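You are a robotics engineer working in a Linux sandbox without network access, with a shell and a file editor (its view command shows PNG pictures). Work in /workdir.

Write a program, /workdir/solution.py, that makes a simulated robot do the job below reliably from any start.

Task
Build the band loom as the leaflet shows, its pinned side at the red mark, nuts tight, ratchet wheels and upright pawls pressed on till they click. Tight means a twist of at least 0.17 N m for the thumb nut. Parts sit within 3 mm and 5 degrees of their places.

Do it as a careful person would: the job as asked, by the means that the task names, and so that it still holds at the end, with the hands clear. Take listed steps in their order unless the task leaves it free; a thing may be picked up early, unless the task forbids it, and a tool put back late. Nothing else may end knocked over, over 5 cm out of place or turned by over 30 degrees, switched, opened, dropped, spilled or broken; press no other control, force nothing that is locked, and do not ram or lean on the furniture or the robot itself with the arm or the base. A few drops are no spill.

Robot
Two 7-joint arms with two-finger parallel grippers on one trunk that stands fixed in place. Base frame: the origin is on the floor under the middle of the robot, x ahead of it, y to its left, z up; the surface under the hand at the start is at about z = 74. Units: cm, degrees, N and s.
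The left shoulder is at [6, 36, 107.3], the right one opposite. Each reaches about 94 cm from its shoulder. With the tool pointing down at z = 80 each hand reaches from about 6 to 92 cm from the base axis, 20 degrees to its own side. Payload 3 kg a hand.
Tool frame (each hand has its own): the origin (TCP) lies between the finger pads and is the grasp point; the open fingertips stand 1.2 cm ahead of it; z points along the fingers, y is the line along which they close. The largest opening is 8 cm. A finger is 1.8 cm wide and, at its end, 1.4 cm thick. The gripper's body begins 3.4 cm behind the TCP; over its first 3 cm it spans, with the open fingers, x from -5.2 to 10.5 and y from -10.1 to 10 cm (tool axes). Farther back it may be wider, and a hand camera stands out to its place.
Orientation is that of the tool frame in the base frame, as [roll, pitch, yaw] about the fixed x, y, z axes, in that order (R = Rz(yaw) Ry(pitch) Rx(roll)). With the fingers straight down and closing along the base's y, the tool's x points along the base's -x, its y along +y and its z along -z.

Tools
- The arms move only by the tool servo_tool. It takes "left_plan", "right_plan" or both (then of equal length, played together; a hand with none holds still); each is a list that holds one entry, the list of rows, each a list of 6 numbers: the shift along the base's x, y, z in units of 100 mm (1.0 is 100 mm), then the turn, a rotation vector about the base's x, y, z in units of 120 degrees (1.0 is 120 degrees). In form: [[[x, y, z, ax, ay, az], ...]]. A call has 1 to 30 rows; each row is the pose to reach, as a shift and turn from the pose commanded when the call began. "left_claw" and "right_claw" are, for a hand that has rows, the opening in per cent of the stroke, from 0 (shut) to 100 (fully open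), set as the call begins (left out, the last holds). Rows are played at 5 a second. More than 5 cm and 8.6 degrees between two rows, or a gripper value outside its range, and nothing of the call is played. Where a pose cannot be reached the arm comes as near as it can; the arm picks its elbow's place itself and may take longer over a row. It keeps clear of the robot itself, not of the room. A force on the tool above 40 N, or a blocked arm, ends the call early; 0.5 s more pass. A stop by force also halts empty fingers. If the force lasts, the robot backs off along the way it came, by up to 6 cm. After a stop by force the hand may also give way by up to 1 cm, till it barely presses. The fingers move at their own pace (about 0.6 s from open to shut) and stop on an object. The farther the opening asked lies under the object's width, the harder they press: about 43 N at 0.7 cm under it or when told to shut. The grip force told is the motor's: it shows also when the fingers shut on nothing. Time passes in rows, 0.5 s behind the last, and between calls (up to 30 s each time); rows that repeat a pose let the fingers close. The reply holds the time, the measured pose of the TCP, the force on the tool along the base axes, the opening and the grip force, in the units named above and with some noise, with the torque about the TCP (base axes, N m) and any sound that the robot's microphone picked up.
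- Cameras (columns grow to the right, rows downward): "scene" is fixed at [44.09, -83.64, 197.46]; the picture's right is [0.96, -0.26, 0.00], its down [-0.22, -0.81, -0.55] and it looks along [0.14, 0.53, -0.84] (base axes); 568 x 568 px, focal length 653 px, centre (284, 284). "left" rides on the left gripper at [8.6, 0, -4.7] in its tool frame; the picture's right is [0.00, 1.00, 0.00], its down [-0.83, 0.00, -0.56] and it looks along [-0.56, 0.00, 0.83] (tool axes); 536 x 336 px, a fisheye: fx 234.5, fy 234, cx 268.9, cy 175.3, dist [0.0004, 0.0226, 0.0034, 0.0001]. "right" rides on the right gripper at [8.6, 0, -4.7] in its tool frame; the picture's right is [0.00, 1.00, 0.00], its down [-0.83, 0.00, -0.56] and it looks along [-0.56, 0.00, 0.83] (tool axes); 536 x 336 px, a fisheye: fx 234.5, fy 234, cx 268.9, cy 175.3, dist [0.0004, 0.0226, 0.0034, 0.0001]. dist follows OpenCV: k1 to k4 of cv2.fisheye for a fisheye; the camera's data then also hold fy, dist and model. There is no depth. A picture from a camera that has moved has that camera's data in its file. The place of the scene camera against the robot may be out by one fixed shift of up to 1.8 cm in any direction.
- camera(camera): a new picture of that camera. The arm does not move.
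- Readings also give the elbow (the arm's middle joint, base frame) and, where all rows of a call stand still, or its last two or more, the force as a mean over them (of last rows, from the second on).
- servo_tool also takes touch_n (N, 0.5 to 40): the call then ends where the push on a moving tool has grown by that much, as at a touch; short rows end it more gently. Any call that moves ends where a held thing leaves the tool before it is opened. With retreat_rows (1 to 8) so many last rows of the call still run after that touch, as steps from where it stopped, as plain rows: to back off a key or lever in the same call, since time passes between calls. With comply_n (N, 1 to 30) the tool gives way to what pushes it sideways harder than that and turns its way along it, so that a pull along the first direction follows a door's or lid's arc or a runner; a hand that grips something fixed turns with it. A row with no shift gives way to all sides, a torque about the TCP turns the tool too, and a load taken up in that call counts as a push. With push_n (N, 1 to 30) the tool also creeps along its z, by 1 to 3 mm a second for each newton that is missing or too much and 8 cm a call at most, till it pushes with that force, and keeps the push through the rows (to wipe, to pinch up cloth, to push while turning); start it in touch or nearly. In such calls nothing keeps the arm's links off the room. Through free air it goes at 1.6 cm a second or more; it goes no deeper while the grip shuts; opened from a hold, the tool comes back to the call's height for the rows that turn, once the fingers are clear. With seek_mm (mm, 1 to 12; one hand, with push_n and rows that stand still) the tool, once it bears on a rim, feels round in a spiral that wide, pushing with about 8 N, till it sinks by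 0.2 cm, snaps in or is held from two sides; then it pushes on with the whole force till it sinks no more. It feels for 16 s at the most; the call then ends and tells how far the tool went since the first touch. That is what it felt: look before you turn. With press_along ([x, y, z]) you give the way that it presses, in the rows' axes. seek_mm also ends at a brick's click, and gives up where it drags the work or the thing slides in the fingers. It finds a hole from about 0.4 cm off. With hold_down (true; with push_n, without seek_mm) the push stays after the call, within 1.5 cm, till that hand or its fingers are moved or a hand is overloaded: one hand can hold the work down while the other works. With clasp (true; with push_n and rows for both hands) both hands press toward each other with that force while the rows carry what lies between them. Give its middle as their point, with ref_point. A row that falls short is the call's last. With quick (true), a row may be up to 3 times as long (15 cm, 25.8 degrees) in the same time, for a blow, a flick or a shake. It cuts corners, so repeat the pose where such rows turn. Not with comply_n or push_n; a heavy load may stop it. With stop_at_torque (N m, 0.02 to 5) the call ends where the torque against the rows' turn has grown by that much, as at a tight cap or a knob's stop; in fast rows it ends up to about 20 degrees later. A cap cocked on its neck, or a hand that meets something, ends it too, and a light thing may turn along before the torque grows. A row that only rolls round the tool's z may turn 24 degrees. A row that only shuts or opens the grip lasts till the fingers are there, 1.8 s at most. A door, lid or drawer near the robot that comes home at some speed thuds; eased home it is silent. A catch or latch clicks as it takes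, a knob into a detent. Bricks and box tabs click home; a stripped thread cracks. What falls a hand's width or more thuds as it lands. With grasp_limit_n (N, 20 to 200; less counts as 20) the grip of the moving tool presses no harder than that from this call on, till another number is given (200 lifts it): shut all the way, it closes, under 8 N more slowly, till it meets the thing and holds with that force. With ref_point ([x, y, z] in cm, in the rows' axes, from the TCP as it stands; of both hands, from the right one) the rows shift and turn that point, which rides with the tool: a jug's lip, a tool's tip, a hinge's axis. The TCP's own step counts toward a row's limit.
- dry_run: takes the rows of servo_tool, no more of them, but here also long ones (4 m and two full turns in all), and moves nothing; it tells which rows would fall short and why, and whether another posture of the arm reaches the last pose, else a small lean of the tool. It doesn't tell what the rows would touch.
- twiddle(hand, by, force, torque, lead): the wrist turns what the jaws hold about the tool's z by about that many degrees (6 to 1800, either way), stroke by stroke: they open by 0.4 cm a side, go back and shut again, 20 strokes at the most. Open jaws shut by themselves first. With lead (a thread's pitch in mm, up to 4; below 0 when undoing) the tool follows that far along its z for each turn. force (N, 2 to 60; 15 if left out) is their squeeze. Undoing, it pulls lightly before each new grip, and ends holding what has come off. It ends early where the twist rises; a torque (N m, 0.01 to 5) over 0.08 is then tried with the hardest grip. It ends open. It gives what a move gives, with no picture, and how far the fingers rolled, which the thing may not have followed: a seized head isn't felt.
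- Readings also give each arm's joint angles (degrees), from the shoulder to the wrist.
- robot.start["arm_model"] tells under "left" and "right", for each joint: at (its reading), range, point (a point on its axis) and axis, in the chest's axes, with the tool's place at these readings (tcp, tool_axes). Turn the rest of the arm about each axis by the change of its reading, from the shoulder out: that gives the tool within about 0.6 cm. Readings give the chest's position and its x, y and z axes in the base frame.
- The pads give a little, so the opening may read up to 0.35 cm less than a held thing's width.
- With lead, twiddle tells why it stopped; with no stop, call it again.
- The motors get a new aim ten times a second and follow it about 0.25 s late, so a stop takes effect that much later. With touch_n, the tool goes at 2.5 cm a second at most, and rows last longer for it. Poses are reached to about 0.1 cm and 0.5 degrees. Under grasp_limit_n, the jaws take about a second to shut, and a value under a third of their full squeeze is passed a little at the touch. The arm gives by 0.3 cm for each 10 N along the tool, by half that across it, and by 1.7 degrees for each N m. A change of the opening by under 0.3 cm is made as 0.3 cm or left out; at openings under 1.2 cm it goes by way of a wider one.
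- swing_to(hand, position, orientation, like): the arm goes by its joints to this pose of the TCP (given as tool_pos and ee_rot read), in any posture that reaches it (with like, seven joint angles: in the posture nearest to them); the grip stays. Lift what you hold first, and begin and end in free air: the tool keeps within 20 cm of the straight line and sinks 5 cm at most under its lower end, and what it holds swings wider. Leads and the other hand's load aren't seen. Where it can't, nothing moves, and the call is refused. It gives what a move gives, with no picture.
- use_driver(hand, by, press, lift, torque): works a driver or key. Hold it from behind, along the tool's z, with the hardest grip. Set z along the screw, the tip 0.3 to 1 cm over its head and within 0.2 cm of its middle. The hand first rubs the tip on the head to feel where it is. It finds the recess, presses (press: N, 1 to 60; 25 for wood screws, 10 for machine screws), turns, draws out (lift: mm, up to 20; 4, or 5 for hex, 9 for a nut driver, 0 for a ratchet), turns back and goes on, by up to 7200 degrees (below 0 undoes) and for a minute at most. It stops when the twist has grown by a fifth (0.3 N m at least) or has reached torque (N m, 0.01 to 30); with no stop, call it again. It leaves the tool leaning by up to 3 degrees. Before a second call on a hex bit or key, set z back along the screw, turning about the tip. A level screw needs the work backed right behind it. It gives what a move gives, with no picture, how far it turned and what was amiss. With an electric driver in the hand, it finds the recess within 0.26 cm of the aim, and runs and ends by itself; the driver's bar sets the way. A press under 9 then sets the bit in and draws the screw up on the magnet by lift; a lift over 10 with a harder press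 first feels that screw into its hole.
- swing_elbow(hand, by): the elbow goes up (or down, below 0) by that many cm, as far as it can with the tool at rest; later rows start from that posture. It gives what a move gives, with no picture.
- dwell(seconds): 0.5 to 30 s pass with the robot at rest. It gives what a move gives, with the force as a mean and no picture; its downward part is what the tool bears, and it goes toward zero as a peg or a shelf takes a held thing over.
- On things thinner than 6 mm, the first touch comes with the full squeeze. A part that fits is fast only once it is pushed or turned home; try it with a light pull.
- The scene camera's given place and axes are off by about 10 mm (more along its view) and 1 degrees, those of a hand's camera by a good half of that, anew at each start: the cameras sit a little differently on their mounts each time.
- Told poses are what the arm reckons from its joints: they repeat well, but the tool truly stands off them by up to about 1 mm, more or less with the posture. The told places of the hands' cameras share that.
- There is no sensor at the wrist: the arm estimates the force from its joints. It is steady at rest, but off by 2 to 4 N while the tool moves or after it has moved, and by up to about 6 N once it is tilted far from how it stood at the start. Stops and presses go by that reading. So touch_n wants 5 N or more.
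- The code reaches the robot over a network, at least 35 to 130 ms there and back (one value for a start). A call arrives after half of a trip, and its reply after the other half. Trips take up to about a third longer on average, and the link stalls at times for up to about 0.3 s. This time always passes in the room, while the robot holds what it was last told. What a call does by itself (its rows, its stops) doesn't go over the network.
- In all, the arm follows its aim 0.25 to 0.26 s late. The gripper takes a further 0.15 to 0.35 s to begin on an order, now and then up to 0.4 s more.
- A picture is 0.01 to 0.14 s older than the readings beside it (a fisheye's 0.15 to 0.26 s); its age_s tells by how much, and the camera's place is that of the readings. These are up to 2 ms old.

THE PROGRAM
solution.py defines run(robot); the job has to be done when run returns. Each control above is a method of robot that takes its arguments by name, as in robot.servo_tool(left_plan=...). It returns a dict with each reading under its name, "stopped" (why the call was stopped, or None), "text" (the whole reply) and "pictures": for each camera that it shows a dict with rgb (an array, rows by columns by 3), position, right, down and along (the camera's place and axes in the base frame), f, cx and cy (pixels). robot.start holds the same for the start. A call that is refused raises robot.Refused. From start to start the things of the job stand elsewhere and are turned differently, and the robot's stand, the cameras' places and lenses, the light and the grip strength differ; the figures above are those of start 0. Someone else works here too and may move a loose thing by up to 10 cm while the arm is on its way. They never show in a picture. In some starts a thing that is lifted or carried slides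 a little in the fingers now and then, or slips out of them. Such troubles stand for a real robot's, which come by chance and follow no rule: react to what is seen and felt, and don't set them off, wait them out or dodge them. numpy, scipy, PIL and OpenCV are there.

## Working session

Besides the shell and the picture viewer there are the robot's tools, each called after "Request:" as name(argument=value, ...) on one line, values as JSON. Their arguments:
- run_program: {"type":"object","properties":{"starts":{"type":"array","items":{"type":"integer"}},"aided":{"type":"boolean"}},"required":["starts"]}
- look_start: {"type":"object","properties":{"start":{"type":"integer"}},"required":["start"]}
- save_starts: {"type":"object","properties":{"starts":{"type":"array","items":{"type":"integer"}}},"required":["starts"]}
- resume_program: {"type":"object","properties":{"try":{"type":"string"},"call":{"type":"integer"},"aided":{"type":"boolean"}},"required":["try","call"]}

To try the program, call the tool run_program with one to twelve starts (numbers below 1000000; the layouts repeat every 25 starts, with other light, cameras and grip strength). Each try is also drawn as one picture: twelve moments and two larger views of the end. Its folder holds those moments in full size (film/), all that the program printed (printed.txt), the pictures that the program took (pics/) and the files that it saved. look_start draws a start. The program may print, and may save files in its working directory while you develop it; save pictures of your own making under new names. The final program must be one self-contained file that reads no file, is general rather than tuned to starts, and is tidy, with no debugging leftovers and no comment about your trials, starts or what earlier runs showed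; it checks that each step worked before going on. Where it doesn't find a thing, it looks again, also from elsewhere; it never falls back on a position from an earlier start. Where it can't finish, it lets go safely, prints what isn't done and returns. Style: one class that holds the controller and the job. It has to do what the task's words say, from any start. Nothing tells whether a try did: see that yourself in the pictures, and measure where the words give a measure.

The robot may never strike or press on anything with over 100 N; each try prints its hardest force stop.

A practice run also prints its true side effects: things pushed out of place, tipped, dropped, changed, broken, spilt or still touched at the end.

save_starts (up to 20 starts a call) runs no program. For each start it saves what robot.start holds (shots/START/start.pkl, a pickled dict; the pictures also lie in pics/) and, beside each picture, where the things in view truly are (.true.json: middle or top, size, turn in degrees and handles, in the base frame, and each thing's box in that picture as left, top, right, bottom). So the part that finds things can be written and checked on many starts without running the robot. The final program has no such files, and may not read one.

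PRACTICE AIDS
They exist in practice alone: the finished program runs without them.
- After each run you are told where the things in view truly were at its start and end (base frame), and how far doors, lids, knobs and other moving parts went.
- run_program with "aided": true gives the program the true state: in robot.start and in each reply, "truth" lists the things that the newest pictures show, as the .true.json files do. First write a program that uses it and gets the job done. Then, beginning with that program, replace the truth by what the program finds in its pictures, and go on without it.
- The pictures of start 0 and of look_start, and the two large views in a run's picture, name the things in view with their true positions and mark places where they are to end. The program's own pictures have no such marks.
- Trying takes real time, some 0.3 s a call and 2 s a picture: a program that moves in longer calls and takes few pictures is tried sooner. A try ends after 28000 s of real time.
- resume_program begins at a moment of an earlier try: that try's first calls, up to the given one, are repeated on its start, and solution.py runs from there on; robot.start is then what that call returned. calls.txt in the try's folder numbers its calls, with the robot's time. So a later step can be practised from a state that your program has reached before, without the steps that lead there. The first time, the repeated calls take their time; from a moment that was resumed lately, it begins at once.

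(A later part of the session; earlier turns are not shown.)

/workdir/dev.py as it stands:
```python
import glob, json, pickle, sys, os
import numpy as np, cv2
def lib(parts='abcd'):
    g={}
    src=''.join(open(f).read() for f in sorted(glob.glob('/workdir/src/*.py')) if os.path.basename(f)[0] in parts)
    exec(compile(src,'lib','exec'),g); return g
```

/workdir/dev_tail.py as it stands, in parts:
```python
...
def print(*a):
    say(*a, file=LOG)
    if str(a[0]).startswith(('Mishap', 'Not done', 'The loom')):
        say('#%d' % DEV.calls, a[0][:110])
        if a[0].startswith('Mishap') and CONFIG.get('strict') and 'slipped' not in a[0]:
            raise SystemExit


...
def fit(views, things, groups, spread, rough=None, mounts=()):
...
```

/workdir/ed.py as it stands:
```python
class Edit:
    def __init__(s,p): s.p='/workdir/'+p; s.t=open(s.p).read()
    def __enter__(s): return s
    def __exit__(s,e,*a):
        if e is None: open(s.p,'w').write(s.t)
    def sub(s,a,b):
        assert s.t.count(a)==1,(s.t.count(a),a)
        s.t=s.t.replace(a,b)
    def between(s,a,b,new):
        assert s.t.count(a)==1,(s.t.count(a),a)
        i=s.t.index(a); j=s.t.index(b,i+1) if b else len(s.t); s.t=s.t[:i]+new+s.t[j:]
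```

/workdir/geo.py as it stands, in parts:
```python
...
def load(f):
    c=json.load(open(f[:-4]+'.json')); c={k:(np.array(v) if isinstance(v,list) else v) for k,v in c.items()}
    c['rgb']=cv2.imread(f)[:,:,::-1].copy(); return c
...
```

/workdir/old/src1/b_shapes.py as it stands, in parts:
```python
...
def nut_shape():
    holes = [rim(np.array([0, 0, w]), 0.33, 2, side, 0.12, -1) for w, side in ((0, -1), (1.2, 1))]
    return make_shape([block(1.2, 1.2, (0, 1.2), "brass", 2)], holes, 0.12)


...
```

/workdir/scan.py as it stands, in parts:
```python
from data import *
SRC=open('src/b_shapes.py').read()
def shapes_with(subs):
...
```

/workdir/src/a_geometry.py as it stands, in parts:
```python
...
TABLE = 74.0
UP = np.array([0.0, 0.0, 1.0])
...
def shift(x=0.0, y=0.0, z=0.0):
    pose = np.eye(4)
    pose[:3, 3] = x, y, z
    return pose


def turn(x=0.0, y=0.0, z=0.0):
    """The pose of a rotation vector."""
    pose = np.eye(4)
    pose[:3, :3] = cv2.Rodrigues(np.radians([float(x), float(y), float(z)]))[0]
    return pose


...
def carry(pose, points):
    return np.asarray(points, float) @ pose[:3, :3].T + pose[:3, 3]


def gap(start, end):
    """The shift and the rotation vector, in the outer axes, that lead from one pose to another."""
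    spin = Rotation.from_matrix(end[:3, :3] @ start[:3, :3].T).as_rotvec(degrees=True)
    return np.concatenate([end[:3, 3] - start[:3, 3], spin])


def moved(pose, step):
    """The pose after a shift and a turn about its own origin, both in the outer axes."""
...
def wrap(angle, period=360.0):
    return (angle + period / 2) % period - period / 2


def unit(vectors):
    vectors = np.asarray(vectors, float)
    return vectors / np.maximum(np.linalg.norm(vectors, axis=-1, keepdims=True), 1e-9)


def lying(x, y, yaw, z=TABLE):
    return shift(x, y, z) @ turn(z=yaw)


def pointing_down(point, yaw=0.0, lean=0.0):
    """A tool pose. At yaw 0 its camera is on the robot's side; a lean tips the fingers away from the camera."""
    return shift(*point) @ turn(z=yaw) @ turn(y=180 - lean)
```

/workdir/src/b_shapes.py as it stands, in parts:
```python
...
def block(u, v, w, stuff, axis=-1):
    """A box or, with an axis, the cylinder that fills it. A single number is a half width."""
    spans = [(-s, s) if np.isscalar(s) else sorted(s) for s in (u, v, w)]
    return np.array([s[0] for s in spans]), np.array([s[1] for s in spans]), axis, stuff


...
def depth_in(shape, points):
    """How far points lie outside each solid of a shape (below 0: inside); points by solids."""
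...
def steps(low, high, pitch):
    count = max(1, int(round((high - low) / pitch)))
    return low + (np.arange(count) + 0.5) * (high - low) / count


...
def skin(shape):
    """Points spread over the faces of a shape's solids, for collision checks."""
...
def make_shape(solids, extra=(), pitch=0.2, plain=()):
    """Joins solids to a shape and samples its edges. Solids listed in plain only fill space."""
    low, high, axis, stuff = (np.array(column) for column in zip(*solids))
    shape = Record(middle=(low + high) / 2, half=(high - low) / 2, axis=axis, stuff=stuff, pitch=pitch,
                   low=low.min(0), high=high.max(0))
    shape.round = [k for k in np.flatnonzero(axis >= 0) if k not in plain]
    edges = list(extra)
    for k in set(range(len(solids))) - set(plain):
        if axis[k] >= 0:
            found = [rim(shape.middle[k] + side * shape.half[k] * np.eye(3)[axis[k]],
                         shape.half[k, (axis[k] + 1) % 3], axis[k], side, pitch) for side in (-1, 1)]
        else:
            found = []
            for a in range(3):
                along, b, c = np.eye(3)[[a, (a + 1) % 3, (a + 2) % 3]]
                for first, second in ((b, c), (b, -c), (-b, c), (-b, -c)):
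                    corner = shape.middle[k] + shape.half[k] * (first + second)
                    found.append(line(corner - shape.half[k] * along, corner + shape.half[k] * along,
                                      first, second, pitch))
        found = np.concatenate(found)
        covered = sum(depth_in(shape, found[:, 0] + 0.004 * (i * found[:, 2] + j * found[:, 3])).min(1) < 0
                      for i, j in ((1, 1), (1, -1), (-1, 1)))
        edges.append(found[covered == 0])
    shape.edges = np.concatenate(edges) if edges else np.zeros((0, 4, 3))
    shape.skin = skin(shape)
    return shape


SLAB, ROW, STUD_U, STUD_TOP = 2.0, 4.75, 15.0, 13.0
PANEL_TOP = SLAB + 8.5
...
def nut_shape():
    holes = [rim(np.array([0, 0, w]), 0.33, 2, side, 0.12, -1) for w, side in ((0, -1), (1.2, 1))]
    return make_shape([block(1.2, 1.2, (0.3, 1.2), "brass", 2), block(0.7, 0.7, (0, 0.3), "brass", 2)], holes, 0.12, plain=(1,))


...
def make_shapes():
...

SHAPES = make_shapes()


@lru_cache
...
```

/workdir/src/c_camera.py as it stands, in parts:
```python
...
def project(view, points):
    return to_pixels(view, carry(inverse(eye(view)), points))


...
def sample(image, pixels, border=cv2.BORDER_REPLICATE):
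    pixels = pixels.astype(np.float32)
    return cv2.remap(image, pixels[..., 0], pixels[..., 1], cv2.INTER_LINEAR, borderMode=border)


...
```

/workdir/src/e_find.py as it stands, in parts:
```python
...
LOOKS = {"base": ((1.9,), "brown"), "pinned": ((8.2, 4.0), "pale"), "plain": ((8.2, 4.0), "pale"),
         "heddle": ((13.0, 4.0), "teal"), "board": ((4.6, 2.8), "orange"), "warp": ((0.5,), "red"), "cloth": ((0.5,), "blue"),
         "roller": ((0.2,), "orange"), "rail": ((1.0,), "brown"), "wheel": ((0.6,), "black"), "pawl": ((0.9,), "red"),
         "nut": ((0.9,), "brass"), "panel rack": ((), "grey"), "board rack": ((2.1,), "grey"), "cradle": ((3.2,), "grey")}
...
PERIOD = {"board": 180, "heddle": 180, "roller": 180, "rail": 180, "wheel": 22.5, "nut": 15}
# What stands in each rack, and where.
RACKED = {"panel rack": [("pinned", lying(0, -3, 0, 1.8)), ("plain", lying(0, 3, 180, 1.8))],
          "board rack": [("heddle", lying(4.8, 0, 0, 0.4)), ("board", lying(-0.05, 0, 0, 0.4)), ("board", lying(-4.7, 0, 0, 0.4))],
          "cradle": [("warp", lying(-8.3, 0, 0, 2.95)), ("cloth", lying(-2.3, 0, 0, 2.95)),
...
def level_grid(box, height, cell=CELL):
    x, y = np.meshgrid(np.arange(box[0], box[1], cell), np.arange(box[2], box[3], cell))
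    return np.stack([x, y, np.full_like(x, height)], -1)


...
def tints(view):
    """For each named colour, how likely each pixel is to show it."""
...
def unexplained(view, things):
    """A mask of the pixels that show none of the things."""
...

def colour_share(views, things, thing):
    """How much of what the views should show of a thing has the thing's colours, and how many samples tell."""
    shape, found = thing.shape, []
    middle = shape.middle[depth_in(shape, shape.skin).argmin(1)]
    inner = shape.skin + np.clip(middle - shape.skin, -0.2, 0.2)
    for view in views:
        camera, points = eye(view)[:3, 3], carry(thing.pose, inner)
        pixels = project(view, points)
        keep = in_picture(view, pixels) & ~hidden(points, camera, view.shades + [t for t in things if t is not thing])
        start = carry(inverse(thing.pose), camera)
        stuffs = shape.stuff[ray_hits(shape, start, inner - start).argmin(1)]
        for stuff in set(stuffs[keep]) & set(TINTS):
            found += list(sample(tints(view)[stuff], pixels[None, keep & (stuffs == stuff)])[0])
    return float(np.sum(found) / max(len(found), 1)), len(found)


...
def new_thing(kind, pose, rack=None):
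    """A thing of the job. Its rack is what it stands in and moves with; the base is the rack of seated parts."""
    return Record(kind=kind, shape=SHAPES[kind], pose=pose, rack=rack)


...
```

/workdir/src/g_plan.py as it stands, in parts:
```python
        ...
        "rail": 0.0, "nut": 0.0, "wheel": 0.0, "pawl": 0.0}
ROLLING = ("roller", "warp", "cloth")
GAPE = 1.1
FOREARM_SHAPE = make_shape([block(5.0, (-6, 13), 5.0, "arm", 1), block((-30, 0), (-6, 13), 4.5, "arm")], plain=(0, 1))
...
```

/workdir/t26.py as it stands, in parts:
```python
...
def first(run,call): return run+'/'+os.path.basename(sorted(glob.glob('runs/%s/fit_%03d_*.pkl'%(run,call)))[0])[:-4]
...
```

View /workdir/v/m.png

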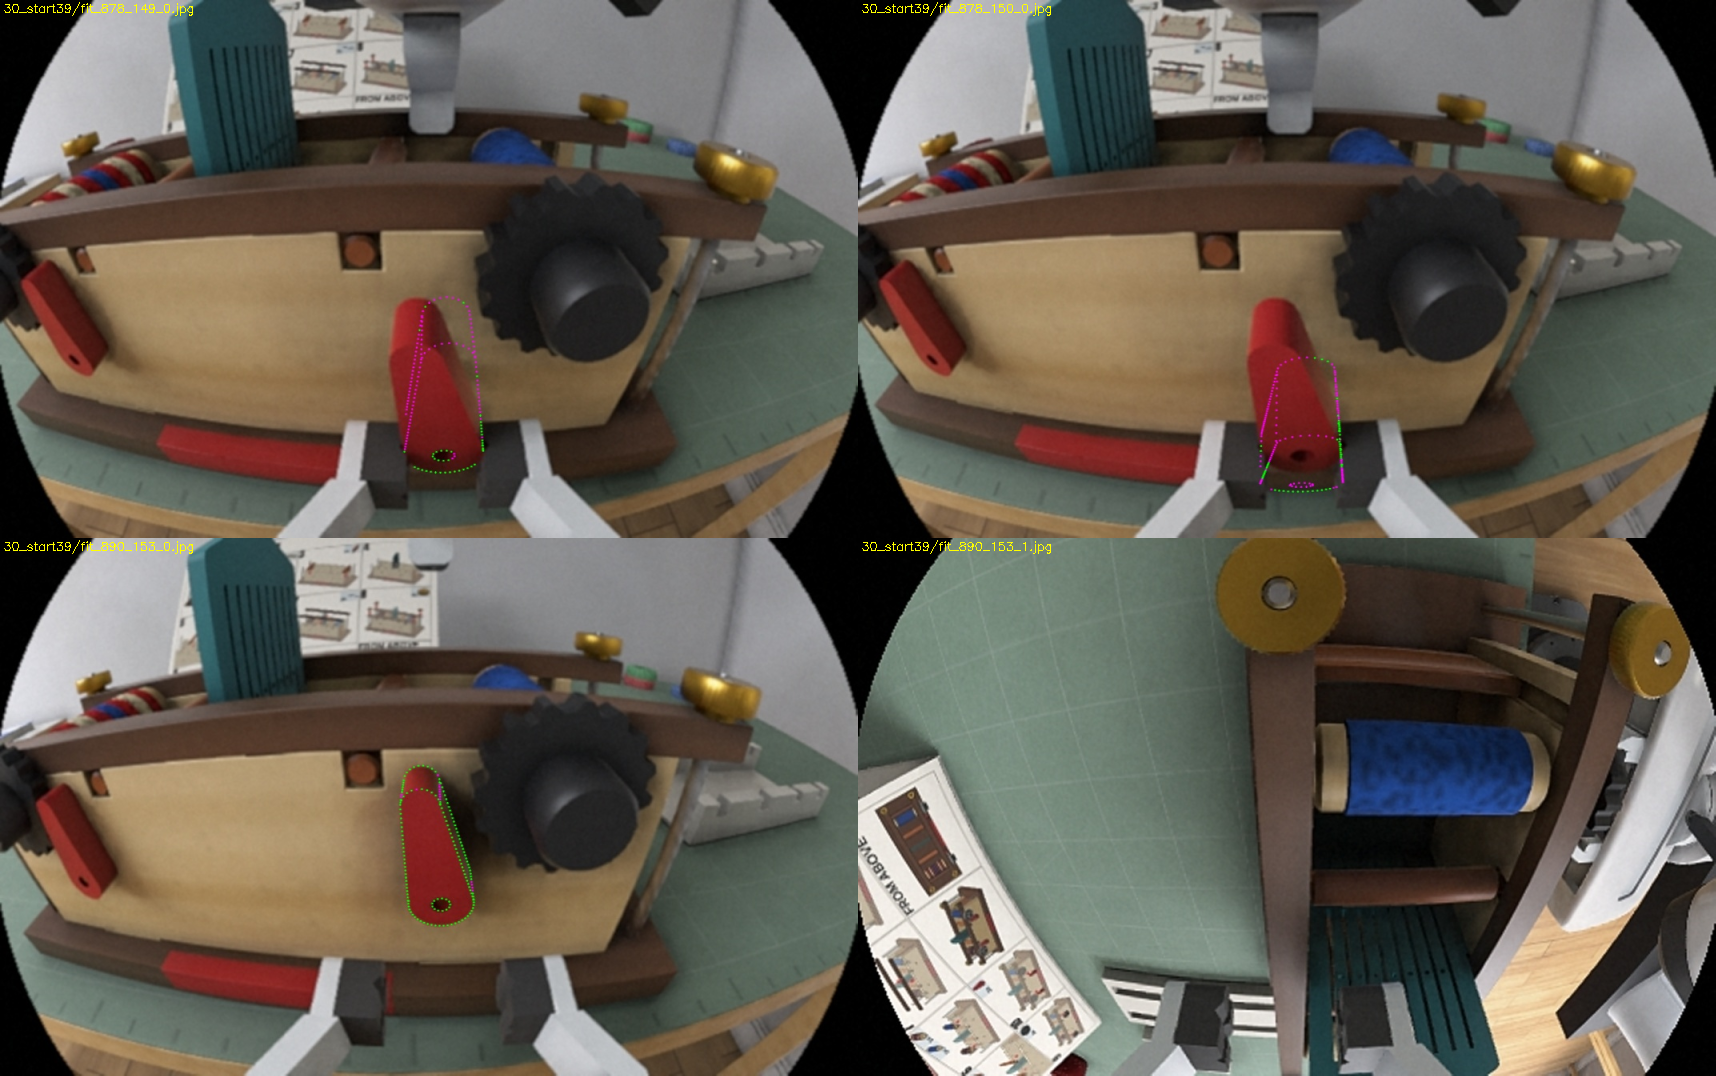

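```bash
cd /workdir && cat > src/f_arms.py <<'E'

# ---------------------------------------------------------------- arms

SHOULDER = {"left": np.array([6.0, 36.0, 107.3]), "right": np.array([6.0, -36.0, 107.3])}
SPIN_RANGE = {"left": (-209.0, 119.0), "right": (-119.0, 209.0)}
UPPER_ARM, FOREARM, STRETCH = 32.66, 39.27, 71.6


def arm_of(hand, tool):
    """The arm that holds a tool pose with its elbow up: the way from the shoulder to the wrist and its length,
    the forearm's axis, and how far the last joint is turned from where the camera faces the forearm."""
    along = tool[:3, 2]
    flange = forearm = tool[:3, 3] - 20.7 * along - SHOULDER[hand]
    for _ in range(2):
        out = unit(forearm - (forearm @ along) * along)
        centre = flange - 8.8 * out
        length = np.sqrt(centre @ centre)
        way = centre / length
        dip = np.arccos(min(1.0, (FOREARM ** 2 + length ** 2 - UPPER_ARM ** 2) / (2 * FOREARM * length))) - np.radians(12)
        forearm = way * np.cos(dip) - unit(UP - way[2] * way) * np.sin(dip)
    middle = sum(SPIN_RANGE[hand]) / 2
    return Record(way=way, length=length, forearm=forearm,
                  spin=middle + wrap(np.degrees(np.arctan2(-out @ tool[:3, 1], -out @ tool[:3, 0])) - middle))


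def bearing(hand, point):
    """The heading from the shoulder to a point."""
    return np.degrees(np.arctan2(point[1] - SHOULDER[hand][1], point[0] - SHOULDER[hand][0]))


def reaches(hand, tool, spare=0.0, spare_spin=8.0):
    arm, (low, high) = arm_of(hand, tool), SPIN_RANGE[hand]
    return arm.length < STRETCH - spare and low + spare_spin < arm.spin < high - spare_spin


def within_reach(hand, tool):
    """The pose drawn in toward the shoulder as far as the arm's length demands."""
    for _ in range(3):
        arm = arm_of(hand, tool)
        if arm.length > STRETCH - 0.3:
            tool = moved(tool, -unit(arm.way * (1, 1, 0)) * (arm.length - STRETCH + 0.3))
    return tool


def stretch_of(hand, start, end, pace=4.5, twist=7.5):
    """Poses from start to end in even steps. A long turn goes the way round that the last joint allows."""
    def rolled(roll, count):
        step = gap(start, end @ turn(z=-roll))
        return [moved(start, step * share) @ turn(z=roll * share) for share in np.arange(1, count + 1) / count]

    def strain(roll):
        spins = [arm_of(hand, tool).spin for tool in [start] + rolled(roll, 12)]
        return np.abs(np.diff(spins)).max()

    roll = 0.0
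    if max(start[0, 2], end[0, 2]) < 0.95 and np.linalg.norm(gap(start, end)[3:]) > 20:
        quaternion = Rotation.from_matrix(start[:3, :3].T @ end[:3, :3]).as_quat()
        short = wrap(2 * np.degrees(np.arctan2(quaternion[2], quaternion[3])))
        roll = min((short, short - np.copysign(360, short)), key=lambda roll: max(strain(roll), 100))
    step = gap(start, end @ turn(z=-roll))
    return rolled(roll, int(max(1, np.ceil(np.linalg.norm(step[:3]) / pace), np.ceil(np.hypot(np.linalg.norm(step[3:]), roll) / twist))))
E
cat > t32.py <<'E'
import dev,time
globals().update(dev.lib('abf'))
def V(hand, dy, tilt, roll, az=0, c=(58,0,98)):
    s=1 if hand=='left' else -1
    return shift(*c)@turn(z=az)@shift(0,s*dy,0)@turn(x=-s*tilt)@pointing_down((0,0,0),roll)
for roll,tilt,dy,true in ((-90,45,14,-119.4),(-90,45,2,-111.3),(-90,20,14,-90.2),(-90,20,5,-80.1),(0,45,14,-29.5),(0,45,5,-23.9)):
    print(true,arm_of('left',V('left',dy,tilt,roll)).spin,arm_of('right',V('right',dy,tilt,-roll)).spin)
print(arm_of('left',pointing_down((62.7,20.84,104.73))))
for c in ((58,0,98),):
    for az in (0,45,-45,90,-90):
        print(az,' | '.join(' '.join('%4.0f'%arm_of('left',V('left',2,t,r,az,c)).spin for r in (-150,-90,-45,0,45,90,150)) for t in (45,60)))
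t=time.time(); T=V('left',2,30,10)
for i in range(1000): arm_of('left',T)
print(time.time()-t)
rng=np.random.default_rng(0); worst=0; jump=0
for i in range(300):
    a,b=[V('left',rng.uniform(0,30),rng.uniform(-20,60),rng.uniform(-180,180),rng.uniform(-60,60)) for _ in 'ab']
    if not(reaches('left',a) and reaches('left',b)): continue
    P=[a]+stretch_of('left',a,b)
    assert np.abs(gap(P[-1],b)).max()<1e-4
    worst=max(worst,max(np.linalg.norm(gap(p,q)[3:]) for p,q in zip(P,P[1:])))
    jump=max(jump,np.abs(np.diff([arm_of('left',p).spin for p in P])).max())
print(worst,jump)
E
python3 t32.py
```

```text
-119.4 -105.63330501694391 105.6333050169439
-111.3 -96.22623876370312 96.22623876370312
-90.2 -82.50075169035256 82.50075169035256
-80.1 -73.25707525653496 73.25707525653496
-29.5 -15.633305016943893 15.633305016943893
-23.9 -8.738877691148076 8.738877691148076
namespace(way=array([ 0.90797425, -0.24276701,  0.34153614]), length=np.float64(53.08369417561642), forearm=array([ 0.96103165, -0.25695308, -0.10194742]), spin=np.float64(14.96914734335769))
0 -156  -96  -51   -6   39   84 -216 | -172 -112  -67  -22   23   68  128
45 -114  -54   -9   36   81  126 -174 | -214 -154 -109  -64  -19   26   86
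-45 -177 -117  -72  -27   18   63  123 | -177 -117  -72  -27   18   63  123
90   24   84  129 -186 -141  -96  -36 |   56  116 -199 -154 -109  -64   -4
-90 -197 -137  -92  -47   -2   43  103 | -176 -116  -71  -26   19   64  124
0.0438995361328125
7.4978075970628755 352.30142938058816
```

```bash
cd /workdir && sed -i 's/(2 \* FOREARM \* length))) - np.radians(12)/(2 * FOREARM * length))) + np.radians(12)/' src/f_arms.py && cat >> t32.py <<'E'
bad=0;n=0
for i in range(400):
    a,b=[V('left',rng.uniform(0,30),rng.uniform(-20,45),rng.uniform(-180,180),rng.uniform(-45,45)) for _ in 'ab']
    if not(reaches('left',a,0,20) and reaches('left',b,0,20)): continue
    P=[a]+stretch_of('left',a,b); n+=1
    S=[arm_of('left',p).spin for p in P]
    if np.abs(np.diff(S)).max()>60: bad+=1; print(np.round(S[::3]))
print(bad,n)
E
python3 t32.py
```

```text
-119.4 -129.26357448376947 129.2635744837695
-111.3 -123.58501462474766 123.58501462474766
-90.2 -94.83583696051448 94.83583696051448
-80.1 -85.46748624610612 85.46748624610612
-29.5 -39.263574483769474 39.263574483769474
-23.9 -35.209325409424736 35.209325409424736
namespace(way=array([ 0.90797425, -0.24276701,  0.34153614]), length=np.float64(53.08369417561642), forearm=array([ 0.83788749, -0.22402777, -0.49775106]), spin=np.float64(14.96914734335769))
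0 -184 -124  -79  -34   11   56  116 | -200 -140  -95  -50   -5   40  100
45 -220 -160 -115  -70  -25   20   80 |  126 -174 -129  -84  -39    6   66
-45 -192 -132  -87  -42    3   48  108 | -196 -136  -91  -46   -1   44  104
90   69  129 -186 -141  -96  -51    9 |   93 -207 -162 -117  -72  -27   33
-90 -211 -151 -106  -61  -16   29   89 | -205 -145 -100  -55  -10   35   95
0.04202866554260254
7.4978075970628755 351.8453961676113
[  94.  126. -200. -166. -131.  -98.  -66.  -37.   -8.   19.   45.   71.
   95.  120. -216. -193.]
1 255
```

```bash
cd /workdir && sed -i 's/max(start\[0, 2\], end\[0, 2\]) < 0.95/max(start[0, 2], end[0, 2]) < 0.88/' src/f_arms.py && python3 - <<'E'
from ed import Edit
with Edit('src/b_shapes.py') as e:
    e.sub('''holes, 0.12, plain=(1,))''','''holes, 0.12)''')
    e.sub('''    shape.skin = skin(shape)
    return shape
''','''    shape.skin = skin(shape)
    volumes = shape.half.prod(1)
    shape.centre = volumes @ shape.middle / volumes.sum()
    return shape
''')
    e.sub('''SHAPES = make_shapes()
''','''SHAPES = make_shapes()
NO_SHAPE = make_shape([block(0.01, 0.01, 0.01, "none")], plain=(0,))
''')
with Edit('src/e_find.py') as e:
    e.sub('''def colour_share(views, things, thing):''','''def inner_points(shape):
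    """Points just under a shape's skin, and the colour of each."""
    owner = depth_in(shape, shape.skin).argmin(1)
    return shape.skin + np.clip(shape.middle[owner] - shape.skin, -0.2, 0.2), shape.stuff[owner]


def solids_of(thing, stuff):
    """The thing without its solids of other colours."""
    shape, keep = thing.shape, thing.shape.stuff == stuff
    return Record(pose=thing.pose, shape=Record(middle=shape.middle[keep], half=shape.half[keep], axis=shape.axis[keep],
                                                low=shape.low, high=shape.high))


def evidence(views, others, stuff, box, cell):
    """How strongly the views speak for something new of one colour at each point of a grid over the table."""
    grid = np.stack([level_grid(box, height, cell) for height in TABLE + np.arange(cell / 2, 18, cell)])
    total = 0.0
    for view in views:
        new = cv2.erode(unexplained(view, [solids_of(thing, stuff) for thing in others if stuff in thing.shape.stuff]), np.ones((3, 3)))
        support = tints(view)[stuff] - 0.35
        image = np.maximum(support, 0) * new + 1.5 * np.minimum(support, 0) * unexplained(view, others)
        total = total + np.stack([sample(image, project(view, layer), cv2.BORDER_CONSTANT) for layer in grid])
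    return total / len(views), grid


def likeliest_pose(views, others, part, box):
    """The pose, in any attitude, in which a part's main colour shows best within a box."""
    chance, stuff, cell = np.random.default_rng(len(views)), LOOKS[part.kind][1], 0.3 if box[3] - box[2] < 70 else 0.45
    merit, grid = evidence(views, others, stuff, box, cell)
    odds = np.maximum(merit - 0.3 * merit.max(), 0).ravel().astype(float) ** 2 + 1e-12
    spots = grid.reshape(-1, 3)[chance.choice(len(odds), 12000, p=odds / odds.sum())]
    merit = np.pad(merit, 1, constant_values=-0.5)
    points, stuffs = inner_points(part.shape)
    points = chance.permutation(points[stuffs == stuff])[:120] - part.shape.centre
    levers = np.sqrt((points ** 2).sum(1).mean() - (points ** 2).mean(0))
    level = Rotation.from_euler("z", chance.uniform(0, 7, (len(spots), 1))) * Rotation.create_group("O")[chance.integers(24, size=len(spots))]
    turns = Rotation.concatenate([level[::2], Rotation.random(len(spots) // 2, 0)])
    places = spots - turns.apply(points[chance.integers(len(points), size=len(spots))])
    for scale in np.geomspace(0.15 * levers.max() + 0.5, 0.06, 16):
        cells = np.rint((points @ turns.inv().as_matrix() + places[:, None] - grid[0, 0, 0]) / cell + 1).astype(int)
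        x, y, z = np.clip(cells, 0, np.array(merit.shape[::-1]) - 1).T
        best = np.argsort(-merit[z, y, x].mean(0))[:int(8 + 80 * scale)]
        parents = np.concatenate([best, chance.choice(best, 3000)])
        noise = scale * chance.normal(size=(len(parents), 6)) * chance.random((len(parents), 1))
        noise[:len(best)] = 0
        turns, places = turns[parents] * Rotation.from_rotvec(noise[:, 3:] / levers), places[parents] + noise[:, :3]
    return shift(*places[0]) @ turn(*turns[0].as_rotvec(degrees=True)) @ shift(*-part.shape.centre)


def tumbles(part):
    """The poses in which a part, turned by quarters about its centre, fills about the same space; the most upright first."""
    size, found = part.shape.high - part.shape.low, []
    for quarter in Rotation.create_group("O"):
        if np.abs(np.abs(quarter.apply(size)) - size).max() < 0.5:
            found.append(part.pose @ shift(*part.shape.centre) @ turn(*quarter.as_rotvec(degrees=True)) @ shift(*-part.shape.centre))
    return sorted(found, key=lambda pose: -pose[2, 2])


def rested(part):
    """A part's pose, set right where it may be: a round part rolled upright, and a part that all but lies flat on the
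    table laid flat."""
    pose, shape = part.pose, part.shape
    if part.kind in ROLLING:
        pose = pose @ turn(y=np.degrees(np.arctan2(pose[2, 0], pose[2, 2])))
    axis = np.abs(pose[2, :3]).argmax()
    tilt = np.cross(pose[:3, axis] * np.sign(pose[2, axis]), UP)
    flat = moved(pose @ shift(*shape.centre), np.append(np.zeros(3), np.degrees(tilt))) @ shift(*-shape.centre)
    flat = moved(flat, UP * (TABLE - carry(flat, shape.skin)[:, 2].min()))
    return flat if np.linalg.norm(carry(flat, shape.skin) - carry(pose, shape.skin), axis=1).max() < 0.45 else pose


def colour_share(views, things, thing):''')
    e.sub('''    shape, found = thing.shape, []
    middle = shape.middle[depth_in(shape, shape.skin).argmin(1)]
    inner = shape.skin + np.clip(middle - shape.skin, -0.2, 0.2)
''','''    shape, inner, found = thing.shape, inner_points(thing.shape)[0], []
''')
    e.sub('''# What stands in each rack''','''ROLLING = ("roller", "warp", "cloth")
# What stands in each rack''')
    e.sub('lying(4.8, 0, 0, 0.4)','lying(4.9, 0, 0, 0.4)')
    e.sub('''    """A thing of the job. Its rack is what it stands in and moves with; the base is the rack of seated parts."""
    return Record(kind=kind, shape=SHAPES[kind], pose=pose, rack=rack)''','''    """A thing of the job. Its rack is what it stands in and moves with; the base is the rack of seated parts.
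    It is lost from a fall till it is found, and astray till it is taken up again."""
    return Record(kind=kind, shape=SHAPES[kind], pose=pose, rack=rack, lost=False, astray=False)''')
with Edit('src/g_plan.py') as e:
    e.sub('ROLLING = ("roller", "warp", "cloth")\n','')
E
cat > t33.py <<'E'
from data import *
H=dev.lib('abcdefgh')
ims=[]
for f in sorted(glob.glob('runs/030_start*/drop_*.pkl')):
    V,T,(part,at,origin)=pickle.load(open(f,'rb'))
    for t in T: t.shape=SHAPES[t.kind]
    for v in V: v.image=v.rgb.astype(np.float32)
    others=[t for t in T if t is not part]
    x,y=at[:2,3]; r=14+np.linalg.norm(part.shape.high[:2])
    for box in ((x-r,x+r,y-r,y+r),H['WHOLE_TABLE']):
        t0=time.time(); part.pose=likeliest_pose(V,others,part,box); t1=time.time()
        print(f,part.kind,np.round(carry(part.pose,part.shape.centre),2),np.round(part.pose[2,:3],2),'%.1fs'%(t1-t0))
    res=[]
    for p in tumbles(part):
        part.pose=p; o=fit(V,T,[[part]],(.4,.4,.4,4,4,4),(.25,.25,.25,2,2,1))[0]; res.append((o.share,part.pose))
        print('   ',np.round(carry(part.pose,part.shape.centre),2),np.round(part.pose[2,:3],2),'%.2f %.0f col %.2f'%(o.share,o.support,colour_share(V,T,part)[0]),'snap' if rested(part) is not part.pose else '')
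    print('%.1fs'%(time.time()-t1))
E
python3 t33.py
```

```text
runs/030_start37/drop_060.pkl rail [ 57.35 -15.15  75.07] [-0.    0.96 -0.28] 2.0s
runs/030_start37/drop_060.pkl rail [ 57.46 -14.99  75.13] [-0.    0.9  -0.43] 1.0s
    [ 57.   -14.86  75.12] [-0.01  0.41  0.91] 0.55 382 col 0.50 
    [ 57.   -14.77  75.1 ] [ 0.02 -0.44  0.9 ] 0.61 495 col 0.51 
    [ 57.48 -14.78  75.44] [0.01 0.91 0.42] 0.67 551 col 0.69 
    [ 57.46 -14.78  75.56] [-0.01 -0.86  0.5 ] 0.68 585 col 0.65 
    [ 57.46 -14.77  75.57] [ 0.01 -0.86 -0.5 ] 0.67 578 col 0.65 
    [ 57.41 -15.34  75.57] [-0.01  0.87 -0.5 ] 0.67 578 col 0.65 
    [ 57.05 -14.87  75.2 ] [ 0.   -0.44 -0.9 ] 0.64 494 col 0.53 
    [ 57.39 -14.96  74.74] [-0.    0.4  -0.92] 0.64 390 col 0.59 
1.2s
runs/030_start38/drop_163.pkl board [74.   -7.25 76.43] [-0. -0. -1.] 1.4s
runs/030_start38/drop_163.pkl board [73.92 -7.22 76.47] [ 0.  0. -1.] 1.1s
    [73.9  -7.31 76.56] [-0.    0.01  1.  ] 0.79 287 col 0.65 snap
    [73.9  -7.31 76.56] [ 0.   -0.01  1.  ] 0.79 286 col 0.65 snap
    [73.9  -7.31 76.56] [ 0.    0.01 -1.  ] 0.80 288 col 0.65 snap
    [73.9  -7.31 76.56] [-0.   -0.01 -1.  ] 0.80 287 col 0.65 snap
0.4s
runs/030_start39/drop_160.pkl board [78.06 -5.73 76.35] [0. 0. 1.] 1.4s
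runs/030_start39/drop_160.pkl board [78.15 -5.6  76.36] [ 0.   -0.01  1.  ] 1.1s
    [78.15 -5.52 76.46] [-0.01  0.01  1.  ] 0.96 309 col 0.70 snap
    [78.15 -5.51 76.46] [ 0.01 -0.01  1.  ] 0.96 309 col 0.70 snap
    [78.15 -5.51 76.46] [ 0.01  0.01 -1.  ] 0.96 309 col 0.70 snap
    [78.15 -5.51 76.46] [-0.01 -0.01 -1.  ] 0.96 308 col 0.70 snap
0.4s
runs/030_start40/drop_427.pkl nut [ 65.17 -58.7   74.7 ] [0.46 0.38 0.8 ] 1.3s
runs/030_start40/drop_427.pkl nut [ 65.27 -58.72  74.77] [0.33 0.58 0.75] 1.1s
    [ 65.32 -58.78  74.3 ] [-0.32 -0.57  0.76] 0.68 37 col 0.91 
    [ 65.31 -58.77  74.34] [0.33 0.57 0.75] 0.68 37 col 0.92 
    [ 65.12 -58.8   74.87] [ 0.58 -0.33  0.74] 0.72 42 col 0.88 
    [ 65.11 -58.79  74.89] [-0.58  0.33  0.75] 0.71 40 col 0.87 
    [ 65.31 -58.83  74.44] [-0.31  0.61 -0.73] 0.65 24 col 0.91 
    [ 65.31 -58.82  74.45] [ 0.6   0.34 -0.73] 0.68 25 col 0.91 
    [ 65.31 -58.83  74.44] [ 0.37 -0.59 -0.71] 0.68 26 col 0.91 
    [ 65.32 -58.83  74.44] [-0.61 -0.32 -0.73] 0.66 25 col 0.91 
0.7s
```

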